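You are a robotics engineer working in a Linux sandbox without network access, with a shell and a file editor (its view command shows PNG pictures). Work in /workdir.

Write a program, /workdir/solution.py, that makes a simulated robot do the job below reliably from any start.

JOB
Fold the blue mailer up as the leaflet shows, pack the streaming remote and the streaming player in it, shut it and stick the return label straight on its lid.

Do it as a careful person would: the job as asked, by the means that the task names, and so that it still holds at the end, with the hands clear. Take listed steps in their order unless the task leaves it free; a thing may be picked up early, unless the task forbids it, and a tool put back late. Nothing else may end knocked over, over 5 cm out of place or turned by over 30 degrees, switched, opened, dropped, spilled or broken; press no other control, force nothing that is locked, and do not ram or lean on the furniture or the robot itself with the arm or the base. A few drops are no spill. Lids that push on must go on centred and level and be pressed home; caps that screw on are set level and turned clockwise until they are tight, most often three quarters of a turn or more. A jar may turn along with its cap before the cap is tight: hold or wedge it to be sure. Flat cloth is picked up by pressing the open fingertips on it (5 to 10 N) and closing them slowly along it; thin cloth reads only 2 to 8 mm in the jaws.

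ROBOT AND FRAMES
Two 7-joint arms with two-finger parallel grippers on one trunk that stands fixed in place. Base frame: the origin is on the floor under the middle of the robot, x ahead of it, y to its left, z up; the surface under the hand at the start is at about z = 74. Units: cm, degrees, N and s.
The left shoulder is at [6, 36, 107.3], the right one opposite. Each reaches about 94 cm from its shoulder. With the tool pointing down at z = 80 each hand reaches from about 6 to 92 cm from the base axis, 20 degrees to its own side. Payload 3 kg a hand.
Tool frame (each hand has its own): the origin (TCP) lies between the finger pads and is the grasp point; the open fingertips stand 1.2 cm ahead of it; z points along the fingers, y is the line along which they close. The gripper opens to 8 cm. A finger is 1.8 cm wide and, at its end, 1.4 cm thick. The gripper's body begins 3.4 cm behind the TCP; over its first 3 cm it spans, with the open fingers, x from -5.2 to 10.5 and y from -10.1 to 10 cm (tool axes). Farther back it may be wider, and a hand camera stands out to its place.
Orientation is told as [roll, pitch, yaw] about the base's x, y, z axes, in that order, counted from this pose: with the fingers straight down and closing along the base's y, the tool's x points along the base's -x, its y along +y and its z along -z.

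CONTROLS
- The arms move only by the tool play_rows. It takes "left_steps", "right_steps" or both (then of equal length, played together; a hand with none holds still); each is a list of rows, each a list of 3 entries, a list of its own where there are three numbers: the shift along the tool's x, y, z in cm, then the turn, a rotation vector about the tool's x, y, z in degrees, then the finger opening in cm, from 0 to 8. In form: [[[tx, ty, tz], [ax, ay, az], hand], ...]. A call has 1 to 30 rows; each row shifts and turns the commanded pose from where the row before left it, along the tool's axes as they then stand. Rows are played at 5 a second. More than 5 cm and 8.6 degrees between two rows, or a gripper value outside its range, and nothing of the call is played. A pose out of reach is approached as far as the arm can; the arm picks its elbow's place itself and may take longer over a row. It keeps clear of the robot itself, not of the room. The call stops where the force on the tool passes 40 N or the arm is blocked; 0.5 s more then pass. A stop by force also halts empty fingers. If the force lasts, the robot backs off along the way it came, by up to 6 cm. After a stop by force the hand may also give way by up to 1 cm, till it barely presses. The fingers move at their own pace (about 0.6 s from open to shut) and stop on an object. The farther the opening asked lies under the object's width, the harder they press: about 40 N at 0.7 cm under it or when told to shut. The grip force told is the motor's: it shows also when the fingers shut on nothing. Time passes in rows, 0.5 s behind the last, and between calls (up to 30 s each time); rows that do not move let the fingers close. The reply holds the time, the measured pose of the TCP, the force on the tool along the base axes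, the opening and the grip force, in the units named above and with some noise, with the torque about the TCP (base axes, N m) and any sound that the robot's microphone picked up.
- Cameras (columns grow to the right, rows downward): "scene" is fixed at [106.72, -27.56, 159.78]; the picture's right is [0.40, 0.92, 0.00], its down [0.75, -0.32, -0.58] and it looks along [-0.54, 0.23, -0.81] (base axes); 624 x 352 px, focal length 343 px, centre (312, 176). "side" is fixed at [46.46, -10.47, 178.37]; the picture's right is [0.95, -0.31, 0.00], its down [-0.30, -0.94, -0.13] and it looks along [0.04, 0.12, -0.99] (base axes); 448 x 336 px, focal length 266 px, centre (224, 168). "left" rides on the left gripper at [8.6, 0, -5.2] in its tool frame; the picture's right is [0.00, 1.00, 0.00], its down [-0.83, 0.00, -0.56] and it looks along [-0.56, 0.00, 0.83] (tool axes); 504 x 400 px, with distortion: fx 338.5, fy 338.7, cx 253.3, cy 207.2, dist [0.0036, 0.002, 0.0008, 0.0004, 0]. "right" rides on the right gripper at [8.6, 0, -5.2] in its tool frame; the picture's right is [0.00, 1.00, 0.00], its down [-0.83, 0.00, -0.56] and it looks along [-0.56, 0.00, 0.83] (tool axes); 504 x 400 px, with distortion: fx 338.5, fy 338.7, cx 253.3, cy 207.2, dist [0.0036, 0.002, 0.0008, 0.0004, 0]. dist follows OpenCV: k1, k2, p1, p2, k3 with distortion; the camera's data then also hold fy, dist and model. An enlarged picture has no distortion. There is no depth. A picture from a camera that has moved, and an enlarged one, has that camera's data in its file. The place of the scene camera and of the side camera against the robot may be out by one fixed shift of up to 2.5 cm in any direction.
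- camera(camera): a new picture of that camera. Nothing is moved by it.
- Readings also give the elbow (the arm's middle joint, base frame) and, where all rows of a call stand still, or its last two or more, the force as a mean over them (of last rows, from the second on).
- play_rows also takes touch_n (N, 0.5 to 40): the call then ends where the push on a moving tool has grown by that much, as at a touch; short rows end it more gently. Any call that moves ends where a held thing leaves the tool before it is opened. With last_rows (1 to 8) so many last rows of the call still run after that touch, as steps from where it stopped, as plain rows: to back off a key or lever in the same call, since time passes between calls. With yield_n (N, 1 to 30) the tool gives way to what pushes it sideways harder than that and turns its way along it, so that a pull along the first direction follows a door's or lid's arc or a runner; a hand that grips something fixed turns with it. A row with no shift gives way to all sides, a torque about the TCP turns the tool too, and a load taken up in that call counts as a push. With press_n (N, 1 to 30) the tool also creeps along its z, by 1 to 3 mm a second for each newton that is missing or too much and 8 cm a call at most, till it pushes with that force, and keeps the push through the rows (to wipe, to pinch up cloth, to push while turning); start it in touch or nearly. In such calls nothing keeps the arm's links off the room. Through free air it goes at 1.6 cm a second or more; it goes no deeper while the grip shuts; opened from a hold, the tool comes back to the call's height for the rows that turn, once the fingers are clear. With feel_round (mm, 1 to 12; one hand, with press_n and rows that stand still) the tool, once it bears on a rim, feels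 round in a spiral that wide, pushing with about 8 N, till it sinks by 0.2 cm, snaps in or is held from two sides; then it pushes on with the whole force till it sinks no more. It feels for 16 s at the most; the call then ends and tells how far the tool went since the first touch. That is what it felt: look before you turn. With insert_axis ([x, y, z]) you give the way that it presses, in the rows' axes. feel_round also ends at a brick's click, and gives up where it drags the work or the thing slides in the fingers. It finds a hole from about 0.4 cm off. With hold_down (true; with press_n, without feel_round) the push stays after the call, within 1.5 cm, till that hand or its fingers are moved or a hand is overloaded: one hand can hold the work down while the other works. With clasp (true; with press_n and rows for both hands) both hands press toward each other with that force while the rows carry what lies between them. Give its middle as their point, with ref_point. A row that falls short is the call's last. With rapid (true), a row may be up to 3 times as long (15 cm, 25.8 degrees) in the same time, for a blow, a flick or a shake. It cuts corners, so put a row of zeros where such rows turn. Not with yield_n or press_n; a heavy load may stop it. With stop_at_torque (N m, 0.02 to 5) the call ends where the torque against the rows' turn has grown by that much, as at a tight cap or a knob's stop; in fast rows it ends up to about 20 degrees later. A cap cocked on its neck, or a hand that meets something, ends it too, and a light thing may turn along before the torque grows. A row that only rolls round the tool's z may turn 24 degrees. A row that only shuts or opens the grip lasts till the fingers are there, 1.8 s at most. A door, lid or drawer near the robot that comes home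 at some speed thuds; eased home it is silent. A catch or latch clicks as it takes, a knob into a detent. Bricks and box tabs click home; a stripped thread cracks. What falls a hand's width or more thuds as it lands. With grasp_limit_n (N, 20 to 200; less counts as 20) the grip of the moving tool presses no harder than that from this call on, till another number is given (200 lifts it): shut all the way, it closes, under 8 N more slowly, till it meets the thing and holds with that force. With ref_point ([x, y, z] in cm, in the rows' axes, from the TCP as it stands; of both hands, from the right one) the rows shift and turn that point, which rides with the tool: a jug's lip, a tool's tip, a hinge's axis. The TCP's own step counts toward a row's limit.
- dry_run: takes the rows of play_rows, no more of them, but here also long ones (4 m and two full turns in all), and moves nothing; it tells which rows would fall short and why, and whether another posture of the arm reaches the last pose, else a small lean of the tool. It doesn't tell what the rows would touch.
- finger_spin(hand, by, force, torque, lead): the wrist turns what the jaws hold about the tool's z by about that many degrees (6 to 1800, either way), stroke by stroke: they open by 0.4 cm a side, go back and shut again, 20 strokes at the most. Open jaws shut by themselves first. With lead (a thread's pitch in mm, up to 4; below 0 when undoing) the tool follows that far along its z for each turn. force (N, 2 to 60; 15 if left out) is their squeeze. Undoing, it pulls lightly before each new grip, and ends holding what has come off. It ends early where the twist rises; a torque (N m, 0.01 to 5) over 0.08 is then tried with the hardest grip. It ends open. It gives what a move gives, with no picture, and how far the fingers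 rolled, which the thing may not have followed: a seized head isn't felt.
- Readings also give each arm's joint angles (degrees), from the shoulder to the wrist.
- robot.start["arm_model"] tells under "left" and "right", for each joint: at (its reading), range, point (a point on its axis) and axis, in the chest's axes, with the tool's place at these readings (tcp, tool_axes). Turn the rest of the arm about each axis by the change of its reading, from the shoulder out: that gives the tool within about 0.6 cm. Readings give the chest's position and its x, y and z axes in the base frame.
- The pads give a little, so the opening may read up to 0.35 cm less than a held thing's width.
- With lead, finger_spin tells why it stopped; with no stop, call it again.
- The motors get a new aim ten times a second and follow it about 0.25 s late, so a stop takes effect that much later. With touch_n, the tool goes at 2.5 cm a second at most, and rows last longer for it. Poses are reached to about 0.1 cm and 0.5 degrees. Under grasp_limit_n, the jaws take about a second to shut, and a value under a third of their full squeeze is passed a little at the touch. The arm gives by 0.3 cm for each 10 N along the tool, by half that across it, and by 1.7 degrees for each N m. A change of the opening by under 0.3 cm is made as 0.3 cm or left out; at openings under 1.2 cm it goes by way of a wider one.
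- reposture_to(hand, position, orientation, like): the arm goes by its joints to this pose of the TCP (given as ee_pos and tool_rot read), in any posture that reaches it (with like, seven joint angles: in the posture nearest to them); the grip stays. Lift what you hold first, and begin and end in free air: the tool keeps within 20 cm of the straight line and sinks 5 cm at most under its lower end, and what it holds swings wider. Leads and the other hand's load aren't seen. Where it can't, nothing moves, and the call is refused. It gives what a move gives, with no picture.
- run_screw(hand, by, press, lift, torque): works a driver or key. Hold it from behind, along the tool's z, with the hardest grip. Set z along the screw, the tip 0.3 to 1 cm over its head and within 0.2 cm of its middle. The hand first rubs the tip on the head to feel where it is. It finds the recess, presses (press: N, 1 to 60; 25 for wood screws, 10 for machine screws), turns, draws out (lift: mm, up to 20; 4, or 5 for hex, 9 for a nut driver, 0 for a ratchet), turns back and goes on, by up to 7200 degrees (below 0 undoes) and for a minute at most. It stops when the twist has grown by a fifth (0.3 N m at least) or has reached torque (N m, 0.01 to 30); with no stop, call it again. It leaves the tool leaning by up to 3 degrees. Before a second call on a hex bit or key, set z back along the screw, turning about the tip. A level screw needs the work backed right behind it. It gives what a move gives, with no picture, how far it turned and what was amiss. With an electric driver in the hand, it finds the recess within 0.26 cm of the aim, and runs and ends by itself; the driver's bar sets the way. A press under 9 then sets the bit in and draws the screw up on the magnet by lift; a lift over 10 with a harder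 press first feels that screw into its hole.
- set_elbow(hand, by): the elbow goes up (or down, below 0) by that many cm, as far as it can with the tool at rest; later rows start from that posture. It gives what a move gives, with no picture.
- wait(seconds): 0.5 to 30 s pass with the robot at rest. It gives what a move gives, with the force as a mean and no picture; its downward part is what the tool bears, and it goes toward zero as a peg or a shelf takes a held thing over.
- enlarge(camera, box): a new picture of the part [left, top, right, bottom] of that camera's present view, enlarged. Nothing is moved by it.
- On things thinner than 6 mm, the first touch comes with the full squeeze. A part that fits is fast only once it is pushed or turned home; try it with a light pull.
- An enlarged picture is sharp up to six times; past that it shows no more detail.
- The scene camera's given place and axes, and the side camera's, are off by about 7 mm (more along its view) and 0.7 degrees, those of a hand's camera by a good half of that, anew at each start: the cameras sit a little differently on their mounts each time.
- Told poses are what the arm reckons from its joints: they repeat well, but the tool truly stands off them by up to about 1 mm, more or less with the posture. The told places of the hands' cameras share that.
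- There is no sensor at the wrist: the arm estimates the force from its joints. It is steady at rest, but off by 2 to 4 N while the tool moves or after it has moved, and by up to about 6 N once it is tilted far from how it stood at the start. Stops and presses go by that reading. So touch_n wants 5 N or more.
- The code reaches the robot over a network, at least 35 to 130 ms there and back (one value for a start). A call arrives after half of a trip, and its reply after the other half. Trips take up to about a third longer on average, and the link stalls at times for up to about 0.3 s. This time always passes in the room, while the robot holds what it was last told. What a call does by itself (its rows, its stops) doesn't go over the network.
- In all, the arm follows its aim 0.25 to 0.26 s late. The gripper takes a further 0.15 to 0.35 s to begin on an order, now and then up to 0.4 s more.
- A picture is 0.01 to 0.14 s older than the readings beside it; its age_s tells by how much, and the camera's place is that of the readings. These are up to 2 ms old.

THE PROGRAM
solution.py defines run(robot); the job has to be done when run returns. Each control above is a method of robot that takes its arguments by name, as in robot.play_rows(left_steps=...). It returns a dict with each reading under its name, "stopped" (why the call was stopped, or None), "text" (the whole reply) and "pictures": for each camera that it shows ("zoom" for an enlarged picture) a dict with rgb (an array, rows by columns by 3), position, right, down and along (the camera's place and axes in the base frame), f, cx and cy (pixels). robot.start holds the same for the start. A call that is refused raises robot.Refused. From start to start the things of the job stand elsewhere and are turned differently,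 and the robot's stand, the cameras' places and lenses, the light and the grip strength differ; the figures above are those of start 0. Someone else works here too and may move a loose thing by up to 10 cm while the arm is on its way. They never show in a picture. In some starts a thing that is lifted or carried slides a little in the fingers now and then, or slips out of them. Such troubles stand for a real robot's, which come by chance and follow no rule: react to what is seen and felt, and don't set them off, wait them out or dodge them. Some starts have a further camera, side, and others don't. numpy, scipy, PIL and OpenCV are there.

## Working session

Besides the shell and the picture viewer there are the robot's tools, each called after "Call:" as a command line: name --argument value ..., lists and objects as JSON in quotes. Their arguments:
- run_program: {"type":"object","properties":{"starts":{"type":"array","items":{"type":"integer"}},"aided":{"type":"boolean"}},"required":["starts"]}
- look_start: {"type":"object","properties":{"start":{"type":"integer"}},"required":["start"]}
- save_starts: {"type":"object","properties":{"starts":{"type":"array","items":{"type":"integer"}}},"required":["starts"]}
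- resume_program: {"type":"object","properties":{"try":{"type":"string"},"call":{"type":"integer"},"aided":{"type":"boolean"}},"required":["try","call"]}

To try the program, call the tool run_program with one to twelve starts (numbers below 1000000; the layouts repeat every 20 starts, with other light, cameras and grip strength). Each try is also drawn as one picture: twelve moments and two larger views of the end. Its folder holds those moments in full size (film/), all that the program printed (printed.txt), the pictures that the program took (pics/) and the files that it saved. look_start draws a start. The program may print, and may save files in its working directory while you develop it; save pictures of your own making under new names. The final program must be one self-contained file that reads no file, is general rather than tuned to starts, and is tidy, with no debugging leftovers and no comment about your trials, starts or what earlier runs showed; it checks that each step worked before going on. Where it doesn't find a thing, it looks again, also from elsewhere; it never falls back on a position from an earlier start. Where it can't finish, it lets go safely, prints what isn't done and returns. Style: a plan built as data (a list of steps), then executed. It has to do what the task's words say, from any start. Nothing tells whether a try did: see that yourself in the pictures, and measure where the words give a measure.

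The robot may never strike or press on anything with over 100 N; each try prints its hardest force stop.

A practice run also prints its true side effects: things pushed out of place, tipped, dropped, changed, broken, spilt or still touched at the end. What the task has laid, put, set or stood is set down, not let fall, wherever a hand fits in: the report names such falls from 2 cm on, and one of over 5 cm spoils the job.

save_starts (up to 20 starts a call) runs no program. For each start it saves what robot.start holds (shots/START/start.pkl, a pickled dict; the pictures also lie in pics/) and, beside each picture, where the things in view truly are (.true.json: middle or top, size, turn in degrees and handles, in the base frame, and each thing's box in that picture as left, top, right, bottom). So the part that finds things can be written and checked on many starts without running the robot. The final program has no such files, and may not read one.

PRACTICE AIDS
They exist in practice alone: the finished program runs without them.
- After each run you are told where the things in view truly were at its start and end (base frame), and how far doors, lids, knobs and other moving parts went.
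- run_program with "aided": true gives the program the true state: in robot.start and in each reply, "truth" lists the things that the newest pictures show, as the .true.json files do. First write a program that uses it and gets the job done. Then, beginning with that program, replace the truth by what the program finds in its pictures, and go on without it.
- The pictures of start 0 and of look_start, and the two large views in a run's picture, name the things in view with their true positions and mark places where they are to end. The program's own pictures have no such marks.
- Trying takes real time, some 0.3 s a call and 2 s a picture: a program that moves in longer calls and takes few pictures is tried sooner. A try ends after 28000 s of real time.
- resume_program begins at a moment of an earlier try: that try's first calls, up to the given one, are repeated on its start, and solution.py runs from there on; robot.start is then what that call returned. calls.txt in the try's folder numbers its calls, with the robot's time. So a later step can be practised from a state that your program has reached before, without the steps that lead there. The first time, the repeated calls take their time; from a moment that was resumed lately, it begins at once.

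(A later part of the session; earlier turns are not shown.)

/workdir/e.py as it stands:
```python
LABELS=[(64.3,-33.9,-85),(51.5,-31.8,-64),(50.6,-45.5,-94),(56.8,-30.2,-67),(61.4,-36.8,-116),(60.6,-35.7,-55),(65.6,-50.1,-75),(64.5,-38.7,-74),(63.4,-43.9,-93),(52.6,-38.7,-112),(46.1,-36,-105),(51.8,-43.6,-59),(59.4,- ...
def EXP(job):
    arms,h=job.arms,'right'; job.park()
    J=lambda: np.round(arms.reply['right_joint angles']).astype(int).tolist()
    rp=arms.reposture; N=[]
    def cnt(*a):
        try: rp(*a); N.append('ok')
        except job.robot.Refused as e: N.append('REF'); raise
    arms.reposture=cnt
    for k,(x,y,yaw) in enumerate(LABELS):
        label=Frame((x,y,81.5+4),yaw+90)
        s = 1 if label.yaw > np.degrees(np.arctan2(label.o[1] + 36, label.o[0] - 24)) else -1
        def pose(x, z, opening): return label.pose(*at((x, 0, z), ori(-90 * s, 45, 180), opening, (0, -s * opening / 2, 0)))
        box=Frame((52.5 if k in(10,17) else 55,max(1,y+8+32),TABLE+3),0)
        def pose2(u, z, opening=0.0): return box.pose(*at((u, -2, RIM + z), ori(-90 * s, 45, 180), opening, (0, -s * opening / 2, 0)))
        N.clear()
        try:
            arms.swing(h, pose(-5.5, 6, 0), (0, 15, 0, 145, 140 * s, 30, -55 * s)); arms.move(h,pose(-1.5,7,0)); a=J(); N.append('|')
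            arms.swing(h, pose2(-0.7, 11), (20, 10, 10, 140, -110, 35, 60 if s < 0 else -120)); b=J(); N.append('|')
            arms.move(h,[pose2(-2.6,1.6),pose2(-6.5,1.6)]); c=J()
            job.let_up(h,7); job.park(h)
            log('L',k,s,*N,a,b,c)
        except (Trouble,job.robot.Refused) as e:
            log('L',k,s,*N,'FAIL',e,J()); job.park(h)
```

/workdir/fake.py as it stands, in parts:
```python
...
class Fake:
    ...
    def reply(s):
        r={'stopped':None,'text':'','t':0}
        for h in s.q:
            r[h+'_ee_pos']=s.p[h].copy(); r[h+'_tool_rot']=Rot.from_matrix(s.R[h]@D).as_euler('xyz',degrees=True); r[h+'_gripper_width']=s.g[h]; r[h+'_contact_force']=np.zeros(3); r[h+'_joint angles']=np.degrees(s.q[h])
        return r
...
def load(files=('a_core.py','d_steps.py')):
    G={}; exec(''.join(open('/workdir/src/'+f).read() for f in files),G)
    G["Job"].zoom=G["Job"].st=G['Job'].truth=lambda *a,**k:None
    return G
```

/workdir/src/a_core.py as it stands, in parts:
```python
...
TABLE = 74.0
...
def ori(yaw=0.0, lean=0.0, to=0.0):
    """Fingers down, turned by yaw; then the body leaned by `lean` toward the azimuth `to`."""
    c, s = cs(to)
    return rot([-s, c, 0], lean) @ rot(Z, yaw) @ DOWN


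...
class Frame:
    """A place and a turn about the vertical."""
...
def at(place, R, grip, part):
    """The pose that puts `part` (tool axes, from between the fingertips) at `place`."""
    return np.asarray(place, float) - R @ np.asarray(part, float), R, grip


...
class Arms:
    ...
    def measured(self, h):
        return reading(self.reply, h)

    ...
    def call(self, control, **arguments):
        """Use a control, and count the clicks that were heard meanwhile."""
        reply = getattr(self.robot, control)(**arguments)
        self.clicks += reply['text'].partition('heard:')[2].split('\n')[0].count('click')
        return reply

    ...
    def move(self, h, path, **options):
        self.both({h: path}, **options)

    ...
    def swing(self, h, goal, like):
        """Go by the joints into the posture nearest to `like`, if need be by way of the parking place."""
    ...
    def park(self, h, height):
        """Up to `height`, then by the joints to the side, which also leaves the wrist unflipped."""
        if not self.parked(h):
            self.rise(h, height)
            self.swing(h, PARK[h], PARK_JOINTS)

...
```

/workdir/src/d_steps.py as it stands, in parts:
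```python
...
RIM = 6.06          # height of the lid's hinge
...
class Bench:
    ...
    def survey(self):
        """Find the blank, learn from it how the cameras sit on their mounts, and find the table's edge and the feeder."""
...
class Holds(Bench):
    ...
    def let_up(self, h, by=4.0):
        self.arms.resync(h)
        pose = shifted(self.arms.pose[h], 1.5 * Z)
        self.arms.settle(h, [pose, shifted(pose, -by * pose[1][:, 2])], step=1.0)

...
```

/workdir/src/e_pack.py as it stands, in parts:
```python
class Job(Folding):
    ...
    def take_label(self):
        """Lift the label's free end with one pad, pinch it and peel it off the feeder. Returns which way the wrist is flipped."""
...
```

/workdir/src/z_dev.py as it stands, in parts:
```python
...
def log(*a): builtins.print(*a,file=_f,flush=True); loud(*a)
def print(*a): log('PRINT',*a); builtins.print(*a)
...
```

View /workdir/v/a.png

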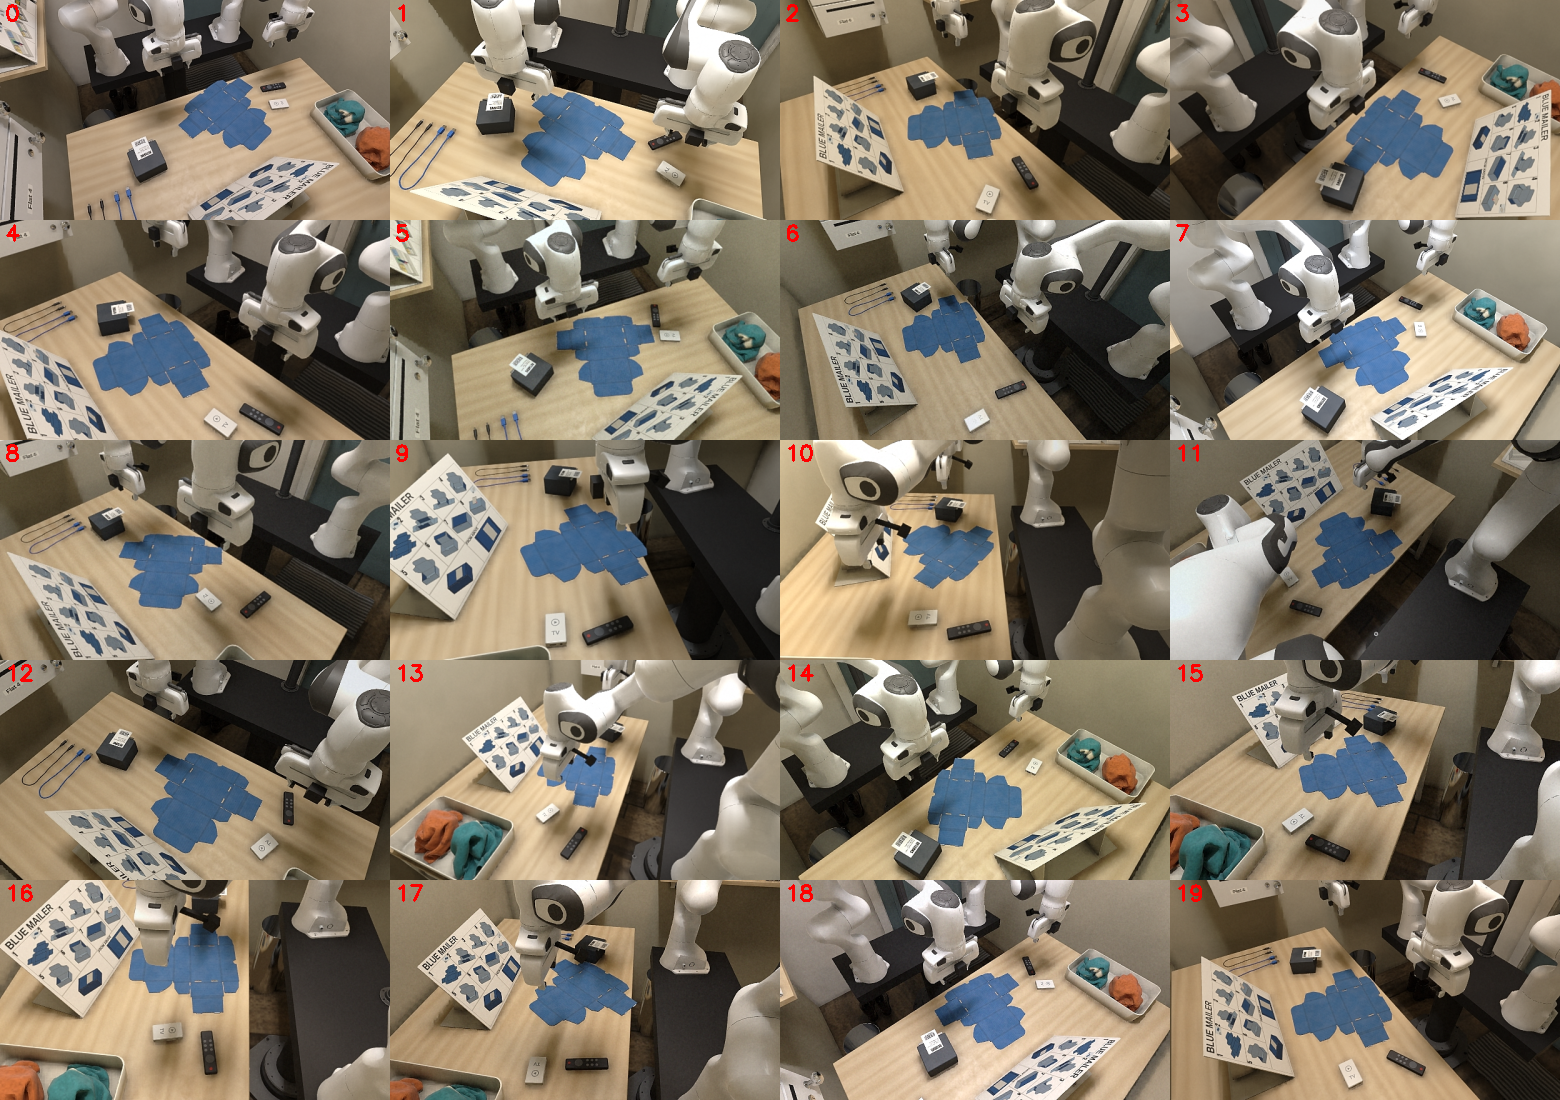

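```bash
cd /workdir && for s in 21 22; do awk '/^== 21/{on=1} on' runs/090_start$s/log.txt | head -8 | cut -c1-200; grep look@ runs/090_start$s/log.txt | tail -8 | head -3 | cut -c1-120; done
python3 - <<'E'
s=open('/workdir/e.py').read()
s=s.replace("81.5+4","81.5").replace("TABLE+3","TABLE").replace("pose(-1.5,7,0)","pose(-1.5,9,0)").replace("arms.move(h,[pose2(-2.6,1.6),pose2(-6.5,1.6)]); c=J()","c=''").replace("job.let_up(h,7); ","")
s=s.replace("    for k,(x,y,yaw) in enumerate(LABELS):\n","    for k,(x,y,yaw) in [(k,l) for k,l in enumerate(LABELS) if l[1]>-46 and l[0]>44]*1+[(1,LABELS[1]),(2,LABELS[2])]*3:\n")
s=s.replace("max(1,y+8+32)","max(0,y+8+32)+np.random.uniform(-1,2)")
open('/workdir/e.py','w').write(s)
E
./mk exp=e.py
```

```text
== 21 lay the label on the lid @524 t1255 real1964
  find@526 the label ([51.62, -31.82, 81.5], 25.7) true [51.5, -31.8, 81.5] 26.0 tilt 0
PRINT lay the label on the lid: it found no way there; nothing moved
  look@546 m0 (55.16 10.29 0.5) lid=105 LW=84 RW=86 | err (0.06 -0.11 -0.5) lid+15 LT-14 LI+14 LW-8 
== 21 lay the label on the lid @546 t1306 real2025
  find@548 the label None true [40.9, -42.1, 113.9] -90.0 tilt 92
  find@550 the label None true [33.0, -48.2, 114.1] -6.0 tilt 105
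  find@552 the label None true [43.2, -32.9, 114.0] -19.0 tilt 88
  look@478 m0 (55.50 10.24 -0.0)  | err (0.10 -0.06 -0.0) LT-14 LI+14 
  look@496 m0 (55.58 10.15 0.2) lid=9 | err (0.18 -0.25 0.2) LT-14 LI+14 
  look@516 m0 (55.23 10.24 0.4) lid=85 tuck=93 | err (0.13 -0.16 -0.6) LT-14 LI+14 
== 21 lay the label on the lid @546 t1287 real2099
  find@548 the label ([50.54, -45.35, 81.5], -4.4) true [50.6, -45.5, 81.5] -4.0 tilt 0
PRINT lay the label on the lid: it found no way there; nothing moved
  look@568 m13/13/13/13 (55.90 0.27 3.6) lid=96 | err (-0.07 0.17 -0.4) LI+4 RT-4 
== 21 lay the label on the lid @568 t1336 real2168
  find@570 the label ([78.82, -37.79, 81.5], -5.7) true [47.4, -42.1, 113.5] 46.0 tilt 100
  find@589 the label ([56.94, 0.21, 80.16], 26.2) true [56.9, 0.0, 80.1] 28.0 tilt 179
  look@593 m0 (55.88 0.28 4.3) lid=84 | err (-0.09 0.18 0.3) LI+4 RT-4 
  look@546 m0 (55.87 0.34 4.3) lid=84 | err (-0.10 0.24 0.3) LI+4 RT-4 
  look@568 m13/13/13/13 (55.90 0.27 3.6) lid=96 | err (-0.07 0.17 -0.4) LI+4 RT-4 
  look@593 m0 (55.88 0.28 4.3) lid=84 | err (-0.09 0.18 0.3) LI+4 RT-4 
```

Call:
run_program --starts '[21]' --aided true

```text
start 21: the program ran to its end; ended at 459 s after 197 calls; force stops 0; side effects: none; picture: runs/092_start21/film.png
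truly, at the start (base frame, cm): blue mailer middle [44.9, 0.5, 74.1], turned -106.0 degrees; streaming remote middle [42.2, 32.7, 74.8], turned -138.0 degrees; blue mailer inside top [45.3, 0.4, 74.3], turned -106.0 degrees; streaming player middle [54.8, 36.5, 74.8], turned -20.0 degrees; return label middle [51.5, -31.8, 81.5], turned -64.0 degrees; blue mailer left inner wall middle [49.9, 18.6, 74.1], turned to 0.0 degrees (shut 90.0, open 0.0); blue mailer left wall top middle [49.1, 15.5, 74.1], turned to 0.0 degrees (shut 90.0, open 0.0); blue mailer left outer wall middle [48.2, 12.4, 74.1], turned to -0.0 degrees (shut 90.0, open 0.0); blue mailer left back ear middle [55.9, 9.3, 74.1], turned to 0.0 degrees (shut 90.0, open 0.0); blue mailer right back ear middle [49.8, -12.6, 74.1], turned to 0.0 degrees (shut 90.0, open 0.0); blue mailer left front ear middle [40.0, 13.7, 74.1], turned to -0.0 degrees (shut 90.0, open 0.0); label feeder middle [55.1, -30.0, 77.7], turned -64.0 degrees; blue mailer right lid wing middle [58.1, -13.9, 74.1], turned to 0.0 degrees (shut 90.0, open 0.0); blue mailer right outer wall middle [41.6, -11.3, 74.1], turned to -0.0 degrees (shut 90.0, open 0.0); blue mailer right wall top middle [40.7, -14.5, 74.1], turned to 0.0 degrees (shut 90.0, open 0.0); blue mailer left lid wing middle [63.7, 6.1, 74.1], turned to 0.0 degrees (shut 90.0, open 0.0)
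truly, at the end (base frame, cm): blue mailer middle [44.9, 0.5, 74.1], turned -106.0 degrees; streaming remote middle [42.2, 32.7, 74.8], turned -138.0 degrees; blue mailer inside top [45.3, 0.4, 74.3], turned -106.0 degrees; streaming player middle [54.8, 36.5, 74.8], turned -20.0 degrees; return label middle [51.5, -31.8, 81.5], turned -64.0 degrees; label feeder middle [55.1, -30.0, 77.7], turned -64.0 degrees; network plug middle [66.6, -43.8, 74.6], turned 90.0 degrees; blue mailer left inner wall middle [49.9, 18.6, 74.1], turned to 0.0 degrees (shut 90.0, open 0.0); network plug middle [66.6, -48.2, 74.6], turned 90.0 degrees; blue mailer left wall top middle [49.1, 15.5, 74.1], turned to 0.0 degrees (shut 90.0, open 0.0); blue mailer right inner wall middle [39.9, -17.6, 74.1], turned to 0.0 degrees (shut 90.0, open 0.0); teal t-shirt middle [72.9, 53.3, 78.1], its own corners (two of the hem, then the upper outer ends) [[79.4, 53.3, 74.6], [73.3, 53.1, 74.6], [69.5, 62.7, 74.6], [78.0, 45.2, 74.6]], the middle of its top edge [65.4, 56.2, 75.1], 18% lying open; power plug middle [66.8, -53.8, 74.5], turned 90.0 degrees; blue mailer right back ear middle [49.8, -12.6, 74.1], turned to 0.0 degrees (shut 90.0, open 0.0); blue mailer right wall top middle [40.7, -14.5, 74.1], turned to 0.0 degrees (shut 90.0, open 0.0); blue mailer left outer wall middle [48.2, 12.4, 74.1], turned to -0.0 degrees (shut 90.0, open 0.0)
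truly, parts that move: blue mailer left inner wall turns from 90 (shut) to 0 (open) degrees: 0 at the start, 0 to 0 on the way, 0 at the end; blue mailer left wall top turns from 90 (shut) to 0 (open) degrees: 0 at the start, 0 to 0 on the way, 0 at the end; blue mailer left outer wall turns from 90 (shut) to 0 (open) degrees: -0 at the start, -0 to -0 on the way, -0 at the end; blue mailer left back ear turns from 90 (shut) to 0 (open) degrees: 0 at the start, 0 to 0 on the way, 0 at the end; blue mailer right back ear turns from 90 (shut) to 0 (open) degrees: 0 at the start, 0 to 0 on the way, 0 at the end; blue mailer left front ear turns from 90 (shut) to 0 (open) degrees: -0 at the start, -0 to -0 on the way, -0 at the end; blue mailer right lid wing turns from 90 (shut) to 0 (open) degrees: 0 at the start, 0 to 0 on the way, 0 at the end; blue mailer right outer wall turns from 90 (shut) to 0 (open) degrees: -0 at the start, -0 to -0 on the way, -0 at the end
```

```bash
cd /workdir && grep -v '^   \[' runs/092_start21/log.txt | cut -c1-160
```

```text
L 0 1 ok | ok | ok [19, 15, -14, 126, 156, 5, -64] [30, 21, 15, 121, -89, 34, -152] 
L 1 1 ok | ok | ok [8, -5, -2, 153, 130, 18, -55] [27, 23, 20, 118, -88, 36, -153] 
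L 2 1 ok | ok | ok [-11, -4, 0, 150, 158, 12, -73] [25, 14, 12, 130, -96, 28, -147] 
L 3 1 ok | ok | ok [10, 3, -2, 143, 134, 14, -55] [28, 24, 20, 116, -87, 38, -153] 
L 4 -1 ok | ok | ok [14, 9, -15, 137, -116, 17, 46] [43, 16, -5, 127, -91, 25, 32] 
L 5 1 ok | ok | ok [23, 8, -26, 140, 101, 29, -38] [29, 19, 14, 123, -90, 32, -151] 
L 7 1 ok | ok | ok [6, 13, -7, 131, 121, 14, -42] [26, 15, 11, 129, -95, 27, -148] 
L 8 1 ok | ok | ok [10, 14, -14, 127, 152, 6, -60] [24, 15, 14, 129, -96, 28, -147] 
L 9 -1 ok | ok | ok [5, -3, -10, 151, -132, 17, 55] [43, 16, -4, 127, -91, 26, 31] 
L 10 -1 ok | ok | ok [2, -13, -4, 162, -142, 16, 62] [38, 15, 4, 129, -91, 30, 33] 
L 11 1 ok | ok | ok [-27, -4, 12, 153, 97, 31, -44] [21, 15, 16, 129, -96, 29, -148] 
L 12 1 ok | ok | ok [-8, 7, 1, 139, 123, 15, -48] [24, 14, 13, 130, -97, 27, -147] 
L 13 -1 ok | ok | ok [9, -5, -9, 153, -135, 17, 57] [34, 19, 9, 123, -89, 31, 29] 
L 14 1 ok | ok | ok [11, 10, -3, 133, 142, 10, -57] [30, 22, 15, 119, -88, 34, -152] 
L 15 -1 ok | ok | ok [0, 4, 7, 143, -121, 19, 47] [29, 26, 21, 113, -85, 39, 25] 
L 16 1 ok | ok | ok [-21, -14, 13, 162, 145, 16, -61] [44, 14, -9, 130, -96, 22, -146] 
L 18 -1 ok | ok | ok [-10, 11, 8, 133, -138, 10, 54] [32, 20, 13, 121, -88, 33, 28] 
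L 19 -1 ok | ok | ok [17, 14, -20, 130, -112, 14, 43] [43, 16, -5, 127, -92, 25, 32] 
L 1 1 ok | ok | ok [8, -5, -2, 153, 128, 18, -54] [28, 21, 17, 121, -88, 34, -152] 
L 2 1 ok | ok | ok [-11, -3, 1, 150, 158, 12, -72] [26, 15, 12, 129, -95, 28, -148] 
L 1 1 ok | ok | ok [6, -5, 0, 153, 129, 18, -54] [30, 22, 16, 119, -87, 35, -153] 
L 2 1 ok | ok | ok [-10, -3, -1, 150, 158, 12, -73] [28, 16, 11, 128, -93, 29, -149] 
L 1 1 ok | ok | ok [8, -5, -2, 153, 129, 18, -55] [27, 24, 21, 117, -87, 37, -153] 
L 2 1 ok | ok | ok [-10, -4, 0, 150, 159, 12, -73] [44, 13, -8, 130, -96, 23, -146] 
END @197 real390
```

```bash
cd /workdir && cat > e.py <<'E'
def EXP(job):
    arms,h=job.arms,'right'; job.survey(); job.park()
    J=lambda: np.round(arms.reply['right_joint angles']).astype(int).tolist()
    rp=arms.reposture; N=[]
    def cnt(*a):
        try: rp(*a); N.append('ok')
        except job.robot.Refused as e: N.append('REF'); raise
    arms.reposture=cnt
    s=job.take_label(); start=arms.pose[h]; q0=J()
    def lab():
        t=[t for t in arms.call('camera',camera='left')['truth']+arms.call('camera',camera='right')['truth'] if t['name']=='return label']
        if not t: return None
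        tip,R,_=arms.measured(h); return ((np.array(t[0]['centre'])-tip)@R).round(1).tolist(),t[0]['yaw'],t[0]['tilt']
    log('taken',q0,lab())
    for y in (10,0,5,10,0,10,0):
        box=Frame((55.3,y,TABLE),0)
        def pose2(u, z, opening=0.0): return box.pose(*at((u, -2, RIM + z), ori(-90 * s, 45, 180), opening, (0, -s * opening / 2, 0)))
        N.clear()
        try:
            arms.swing(h, pose2(-0.7, 11), (20, 10, 10, 140, -110, 35, 60 if s < 0 else -120)); b=J(); N.append('|'); l=lab()
            arms.swing(h,start,q0)
            log('L',y,s,*N,b,l,J())
        except (Trouble,job.robot.Refused) as e:
            log('L',y,s,*N,'FAIL',e,J())
E
./mk exp=e.py; python3 - <<'E'
import pickle
S=pickle.load(open('/workdir/runs/090_start21/shots.pkl','rb')); t=S[-1][4]; print(type(t), t.keys() if isinstance(t,dict) else t[0])
E
```

```text
<class 'list'> {'name': 'blue mailer', 'centre': [55.1, 10.4, 74.1], 'size': [18.6, 10.8, 0.3], 'yaw': -89.0, 'tilt': 0, 'foot_top_z': [74.0, 74.3]}
```

Call:
run_program --starts '[21]' --aided true

```text
start 21: the program ran to its end; ended at 218 s after 108 calls; force stops 0; side effects: rp label is still touched; picture: runs/093_start21/film.png
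truly, at the start (base frame, cm): blue mailer middle [44.9, 0.5, 74.1], turned -106.0 degrees; streaming remote middle [42.2, 32.7, 74.8], turned -138.0 degrees; blue mailer inside top [45.3, 0.4, 74.3], turned -106.0 degrees; streaming player middle [54.8, 36.5, 74.8], turned -20.0 degrees; return label middle [51.5, -31.8, 81.5], turned -64.0 degrees; blue mailer left inner wall middle [49.9, 18.6, 74.1], turned to 0.0 degrees (shut 90.0, open 0.0); blue mailer left wall top middle [49.1, 15.5, 74.1], turned to 0.0 degrees (shut 90.0, open 0.0); blue mailer left outer wall middle [48.2, 12.4, 74.1], turned to -0.0 degrees (shut 90.0, open 0.0); blue mailer left back ear middle [55.9, 9.3, 74.1], turned to 0.0 degrees (shut 90.0, open 0.0); blue mailer right back ear middle [49.8, -12.6, 74.1], turned to 0.0 degrees (shut 90.0, open 0.0); blue mailer left front ear middle [40.0, 13.7, 74.1], turned to -0.0 degrees (shut 90.0, open 0.0); label feeder middle [55.1, -30.0, 77.7], turned -64.0 degrees; blue mailer right lid wing middle [58.1, -13.9, 74.1], turned to 0.0 degrees (shut 90.0, open 0.0); blue mailer right outer wall middle [41.6, -11.3, 74.1], turned to -0.0 degrees (shut 90.0, open 0.0); blue mailer right wall top middle [40.7, -14.5, 74.1], turned to 0.0 degrees (shut 90.0, open 0.0); blue mailer left lid wing middle [63.7, 6.1, 74.1], turned to 0.0 degrees (shut 90.0, open 0.0)
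truly, at the end (base frame, cm): blue mailer middle [44.9, 0.5, 74.1], turned -106.0 degrees; streaming remote middle [42.2, 32.7, 74.8], turned -138.0 degrees; blue mailer inside top [45.3, 0.4, 74.3], turned -106.0 degrees; streaming player middle [54.8, 36.5, 74.8], turned -20.0 degrees; return label middle [52.4, -31.1, 87.5], turned -65.0 degrees; label feeder middle [55.1, -30.0, 77.7], turned -64.0 degrees; blue mailer right inner wall middle [39.9, -17.6, 74.1], turned to 0.0 degrees (shut 90.0, open 0.0); network plug middle [66.6, -43.8, 74.6], turned 90.0 degrees; blue mailer right back ear middle [49.8, -12.6, 74.1], turned to 0.0 degrees (shut 90.0, open 0.0); blue mailer right wall top middle [40.7, -14.5, 74.1], turned to 0.0 degrees (shut 90.0, open 0.0); blue mailer right lid wing middle [58.1, -13.9, 74.1], turned to 0.0 degrees (shut 90.0, open 0.0); network plug middle [66.6, -48.2, 74.6], turned 90.0 degrees; blue mailer right outer wall middle [41.6, -11.3, 74.1], turned to -0.0 degrees (shut 90.0, open 0.0); power plug middle [66.8, -53.8, 74.5], turned 90.0 degrees; blue mailer right front ear middle [34.0, -8.2, 74.1], turned to -0.0 degrees (shut 90.0, open 0.0); power plug middle [66.8, -58.2, 74.5], turned 90.0 degrees
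truly, parts that move: blue mailer left inner wall turns from 90 (shut) to 0 (open) degrees: 0 at the start, 0 to 0 on the way, 0 at the end; blue mailer left wall top turns from 90 (shut) to 0 (open) degrees: 0 at the start, 0 to 0 on the way, 0 at the end; blue mailer left outer wall turns from 90 (shut) to 0 (open) degrees: -0 at the start, -0 to -0 on the way, -0 at the end; blue mailer left back ear turns from 90 (shut) to 0 (open) degrees: 0 at the start, 0 to 0 on the way, 0 at the end; blue mailer right back ear turns from 90 (shut) to 0 (open) degrees: 0 at the start, 0 to 0 on the way, 0 at the end; blue mailer left front ear turns from 90 (shut) to 0 (open) degrees: -0 at the start, -0 to -0 on the way, -0 at the end; blue mailer right lid wing turns from 90 (shut) to 0 (open) degrees: 0 at the start, 0 to 0 on the way, 0 at the end; blue mailer right outer wall turns from 90 (shut) to 0 (open) degrees: -0 at the start, -0 to -0 on the way, -0 at the end
```

```bash
cd /workdir && grep -v '^   \[' runs/093_start21/log.txt | cut -c1-200
```

```text
  find@23 the label ([51.64, -31.83, 81.5], 25.6) true [51.5, -31.8, 81.5] 26.0 tilt 0
  find@29 the label ([51.53, -31.89, 81.5], 25.6) true [51.5, -31.8, 81.5] 26.0 tilt 0
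taken [4, -4, 2, 153, 130, 18, -55] ([0.2, -0.3, 2.5], -65.0, 49)
L 10 1 REF ok ok | REF ok ok [26, 24, 21, 117, -88, 36, -153] ([0.2, -0.2, 2.7], -91.0, 50) [4, -5, 3, 153, 130, 18, -55]
L 0 1 REF ok ok | REF ok ok [25, 14, 12, 130, -97, 27, -147] ([0.2, -0.2, 2.9], -91.0, 50) [4, -5, 2, 153, 130, 18, -55]
L 5 1 REF ok ok | REF ok ok [28, 19, 13, 124, -90, 31, -151] ([0.2, -0.2, 3.1], -91.0, 50) [2, -5, 5, 153, 130, 18, -55]
L 10 1 REF ok ok | REF ok ok [28, 24, 20, 117, -87, 37, -154] ([0.2, -0.2, 3.3], -92.0, 50) [2, -5, 4, 153, 130, 18, -56]
L 0 1 REF ok ok | REF ok ok [26, 14, 10, 129, -96, 27, -148] ([0.3, -0.2, 3.6], -91.0, 50) [2, -5, 4, 153, 131, 18, -56]
L 10 1 REF ok ok | REF ok ok [28, 24, 20, 117, -87, 37, -154] ([0.3, -0.2, 3.7], -91.0, 50) [3, -4, 3, 153, 130, 18, -56]
L 0 1 REF ok ok | REF ok ok [25, 14, 11, 129, -97, 27, -147] ([0.3, -0.2, 3.9], -91.0, 50) [4, -5, 2, 153, 129, 18, -54]
END @94 real364
```

```bash
cd /workdir && awk '/^== /{on=($2==7)} on' runs/090_start22/log.txt | cut -c1-200; echo; ./lo 090_start22 7 170 | head -40; echo; grep -h "^== 1[89]\|^== 2[01]\|look@" runs/090_start34/log.txt | tail -12 | cut -c1-150
```

```text
== 7 fold the left ears in @191 t424 real541
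  look@218 m0 (55.74 0.23 2.1) F=86 B=58 LFE=45 LBE=84 | err (-0.06 0.03 0.1) LFE-28 
PRINT fold the left ears in: the crease ('front ear', 1) stands at 45 degrees
  look@228 m5 (55.72 0.22 2.0) B=57 LFE=42 LBE=85 | err (-0.08 0.02 -0.0) LFE-31 
PRINT fold the left ears in: the crease ('front ear', 1) stands at 42 degrees
  look@238 m5 (55.71 0.24 1.9) B=57 LFE=41 LBE=85 | err (-0.09 0.04 -0.1) LFE-33 
== 7 fold the left ears in @238 t534 real754
  look@265 m0 (55.72 0.08 1.7) B=56 LO=-4 LFE=53 LBE=90 RI=4 | err (-0.08 0.08 -0.3) LFE-27 RI+4 

== 7 fold the left ears in @191 t424 real541
   [pinch:760 @192] r:[-5.8 -8.3  7.9] F[1 0 3] g5.00 | (55.80 0.13 1.4) B=65
   [pinch:761 @193] r:[-5.6 -5.9  3.9] F[1 1 3] g5.00 | (55.78 0.14 1.5) B=65
   [pinch:762 @194] r:[-5.5 -6.   3.9] F[1 1 3] g1.20 | (55.78 0.14 1.5) B=65
   [pinch:763 @195] r:[-5.5 -6.   3.9] F[1 1 3] g0.28 | (55.80 0.18 1.9) B=65
   [pinch_front:779 @196] r:[-5.5 -6.   3.9] F[1 0 3] g0.28 | (55.80 0.20 1.9) B=65
   [lean_front:783 @197] r:[-5.7 -6.   4. ] F[1 0 2] g0.28 | (55.78 0.20 2.1) F=86 B=65
   [fold_back_ear:962 @198] l:[ 3.6 16.7  5.4] F[0 0 0] g8.00 | (55.80 0.19 1.9) F=86
   [fold_back_ear:963 @199] l:[ 3.6 13.   0.7] F[ 0 -2  1] g8.00 | (55.78 0.20 2.2) F=86
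   [fold_back_ear:964 @200] l:[2.5 7.6 4.3] F[ 1  0 -1] g1.94 | (55.80 0.12 1.9) tilt2 B=62 LBE=99
   [fold_back_ear:964 @201] l:[4.8 4.4 3.1] F[-2 -1  0] g1.92 | (55.86 0.14 1.6) F=85 B=58 LBE=163
   [fold_back_ear:965 @202] l:[5.  8.4 9. ] F[ 0 -1 -1] g3.04 | (55.80 0.16 1.8) F=86 B=58 LBE=85
   [fold_front_ear:977 @203] l:[ 5.   8.3 24.9] F[ 0 -1  1] g3.04 | (55.80 0.18 1.9) F=86 B=58
   [fold_front_ear:977 @204] l:[-9.7  8.6  7.8] F[1 0 0] g0.00 | (55.80 0.12 1.9) F=86 B=58 LBE=85
   [fold_front_ear:978 @205] l:[-9.3  8.6  2.2] F[ 1 -2 -1] g0.00 | (55.78 0.17 2.1) F=86 LBE=85
   [fold_front_ear:979 @206] l:[-2.9 11.8  2.7] F[-1  0 -2] g0.00 | (55.90 0.10 1.2) F=85 LFE=63 LBE=85
   [fold_front_ear:979 @207] l:[-2.   7.2  2.7] F[1 0 1] g0.00 | (55.72 0.18 2.1) F=86 B=59 LFE=141 LBE=85
   [fold_front_ear:980 @208] l:[-4.4 12.6  8.3] F[ 0 -1  0] g0.00 | (55.78 0.15 2.1) F=86 LFE=73 LBE=85
   [park:192 @209] l:[-4.4 12.4 26.9] F[1 0 1] g0.00 | (55.81 0.16 1.7) F=86 B=59 LFE=73 LBE=85
   [unpinch:769 @212] r:[-5.6 -6.   3.9] F[0 1 2] g4.98 | (55.81 0.16 1.7) F=86 B=59 LFE=73 LBE=85
   [unpinch:770 @213] r:[-6.  -8.4  8.3] F[2 0 3] g4.98 | (55.81 0.16 1.7) F=86 B=59 LFE=73 LBE=85
   [park:192 @214] r:[-5.9 -8.4 26.7] F[2 0 0] g4.98 | (55.81 0.16 1.7) F=86 B=59
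  look@218 m0 (55.74 0.23 2.1) F=86 B=58 LFE=45 LBE=84 | err (-0.06 0.03 0.1) LFE-28 
PRINT fold the left ears in: the crease ('front ear', 1) stands at 45 degrees
  look@228 m5 (55.72 0.22 2.0) B=57 LFE=42 LBE=85 | err (-0.08 0.02 -0.0) LFE-31 
PRINT fold the left ears in: the crease ('front ear', 1) stands at 42 degrees
  look@238 m5 (55.71 0.24 1.9) B=57 LFE=41 LBE=85 | err (-0.09 0.04 -0.1) LFE-33 
== 7 fold the left ears in @238 t534 real754
   [pinch:760 @239] r:[-5.7 -8.2  7.8] F[2 2 2] g4.98 | (55.81 0.16 1.7) F=86 B=59 LFE=73 LBE=85
   [pinch:761 @240] r:[-5.5 -6.   4. ] F[0 1 3] g4.98 | (55.81 0.16 1.7) F=86 B=59 LFE=73 LBE=85
   [pinch:762 @241] r:[-5.6 -5.9  3.9] F[0 1 3] g1.20 | (55.81 0.16 1.7) F=86 B=59 LFE=73 LBE=85
   [pinch:763 @242] r:[-5.6 -5.9  3.9] F[0 1 3] g0.28 | (55.80 0.13 1.4) B=59 LFE=73 LBE=85
   [pinch_front:779 @243] r:[-5.6 -6.   4. ] F[1 1 4] g0.28 | (55.80 0.08 1.4) B=59 LFE=73 LBE=85
   [lean_front:783 @244] r:[-5.7 -6.1  3.9] F[2 1 3] g0.28 | (55.80 0.03 1.4) F=86 B=59 LFE=73 LBE=85
   [fold_back_ear:962 @245] l:[ 3.6 16.5  5.4] F[ 0 -3  2] g8.00 | (55.73 0.06 1.6) F=86 LFE=73 LBE=85
   [fold_back_ear:963 @246] l:[ 3.8 13.4  0.6] F[-1  5  7] g8.00 | (55.73 -0.11 1.6) F=86 LFE=73 LBE=85
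   [fold_back_ear:964 @247] l:[2.9 7.6 4.6] F[ 1 -1  1] g2.00 | (55.78 0.04 1.5) F=86 B=60 LFE=76 LBE=97
   [fold_back_ear:964 @248] l:[5.2 4.3 3. ] F[-2 -3  2] g1.70 | (55.80 0.00 1.2) F=86 B=56 LFE=76 LBE=166
   [fold_back_ear:965 @249] l:[6.1 8.4 9. ] F[-1  0  0] g3.04 | (55.78 0.04 1.5) F=86 B=56 LFE=76 LBE=91
   [fold_front_ear:977 @250] l:[ 6.1  8.5 24.9] F[-2  0  1] g3.04 | (55.80 0.03 1.4) F=86 B=57 LFE=76

  look@463 m0 (55.25 9.59 -0.4)  | err (0.05 -0.10 -0.4) LT-12 LI+12 
  look@485 m0 (55.21 9.60 -0.3)  | err (-0.00 -0.08 0.1) LT-12 LI+12 
== 18 bring the lid over @485 t1102 real1783
  look@503 m0 (55.20 9.52 -0.3) lid=8 | err (-0.01 -0.16 0.2) LT-12 LI+12 
== 19 tuck the lid in @503 t1144 real1846
  look@523 m4 (55.36 9.58 -0.2) lid=133 tuck=109 | err (0.05 -0.09 0.3) lid+45 tuck+17 LT-12 LI+12 
== 20 press the lid home @523 t1199 real1932
  look@531 m0 (55.34 9.55 -0.1) lid=84 | err (0.03 -0.12 0.4) lid-7 tuck+5 LT-12 LI+12 
== 21 lay the label on the lid @531 t1216 real1948
  look@556 m0 (51.11 8.93 -12.4)  | err (-0.07 -0.09 0.9) tuck+4 LT-12 LI+12 
  look@586 m0 (51.34 8.81 -12.6)  | err (-0.10 -0.08 0.6) tuck+4 LT-12 LI+12 
  look@592 m0 (51.34 8.78 -12.7)  | err (-0.11 -0.11 0.5) tuck+5 LT-12 LI+12 
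```

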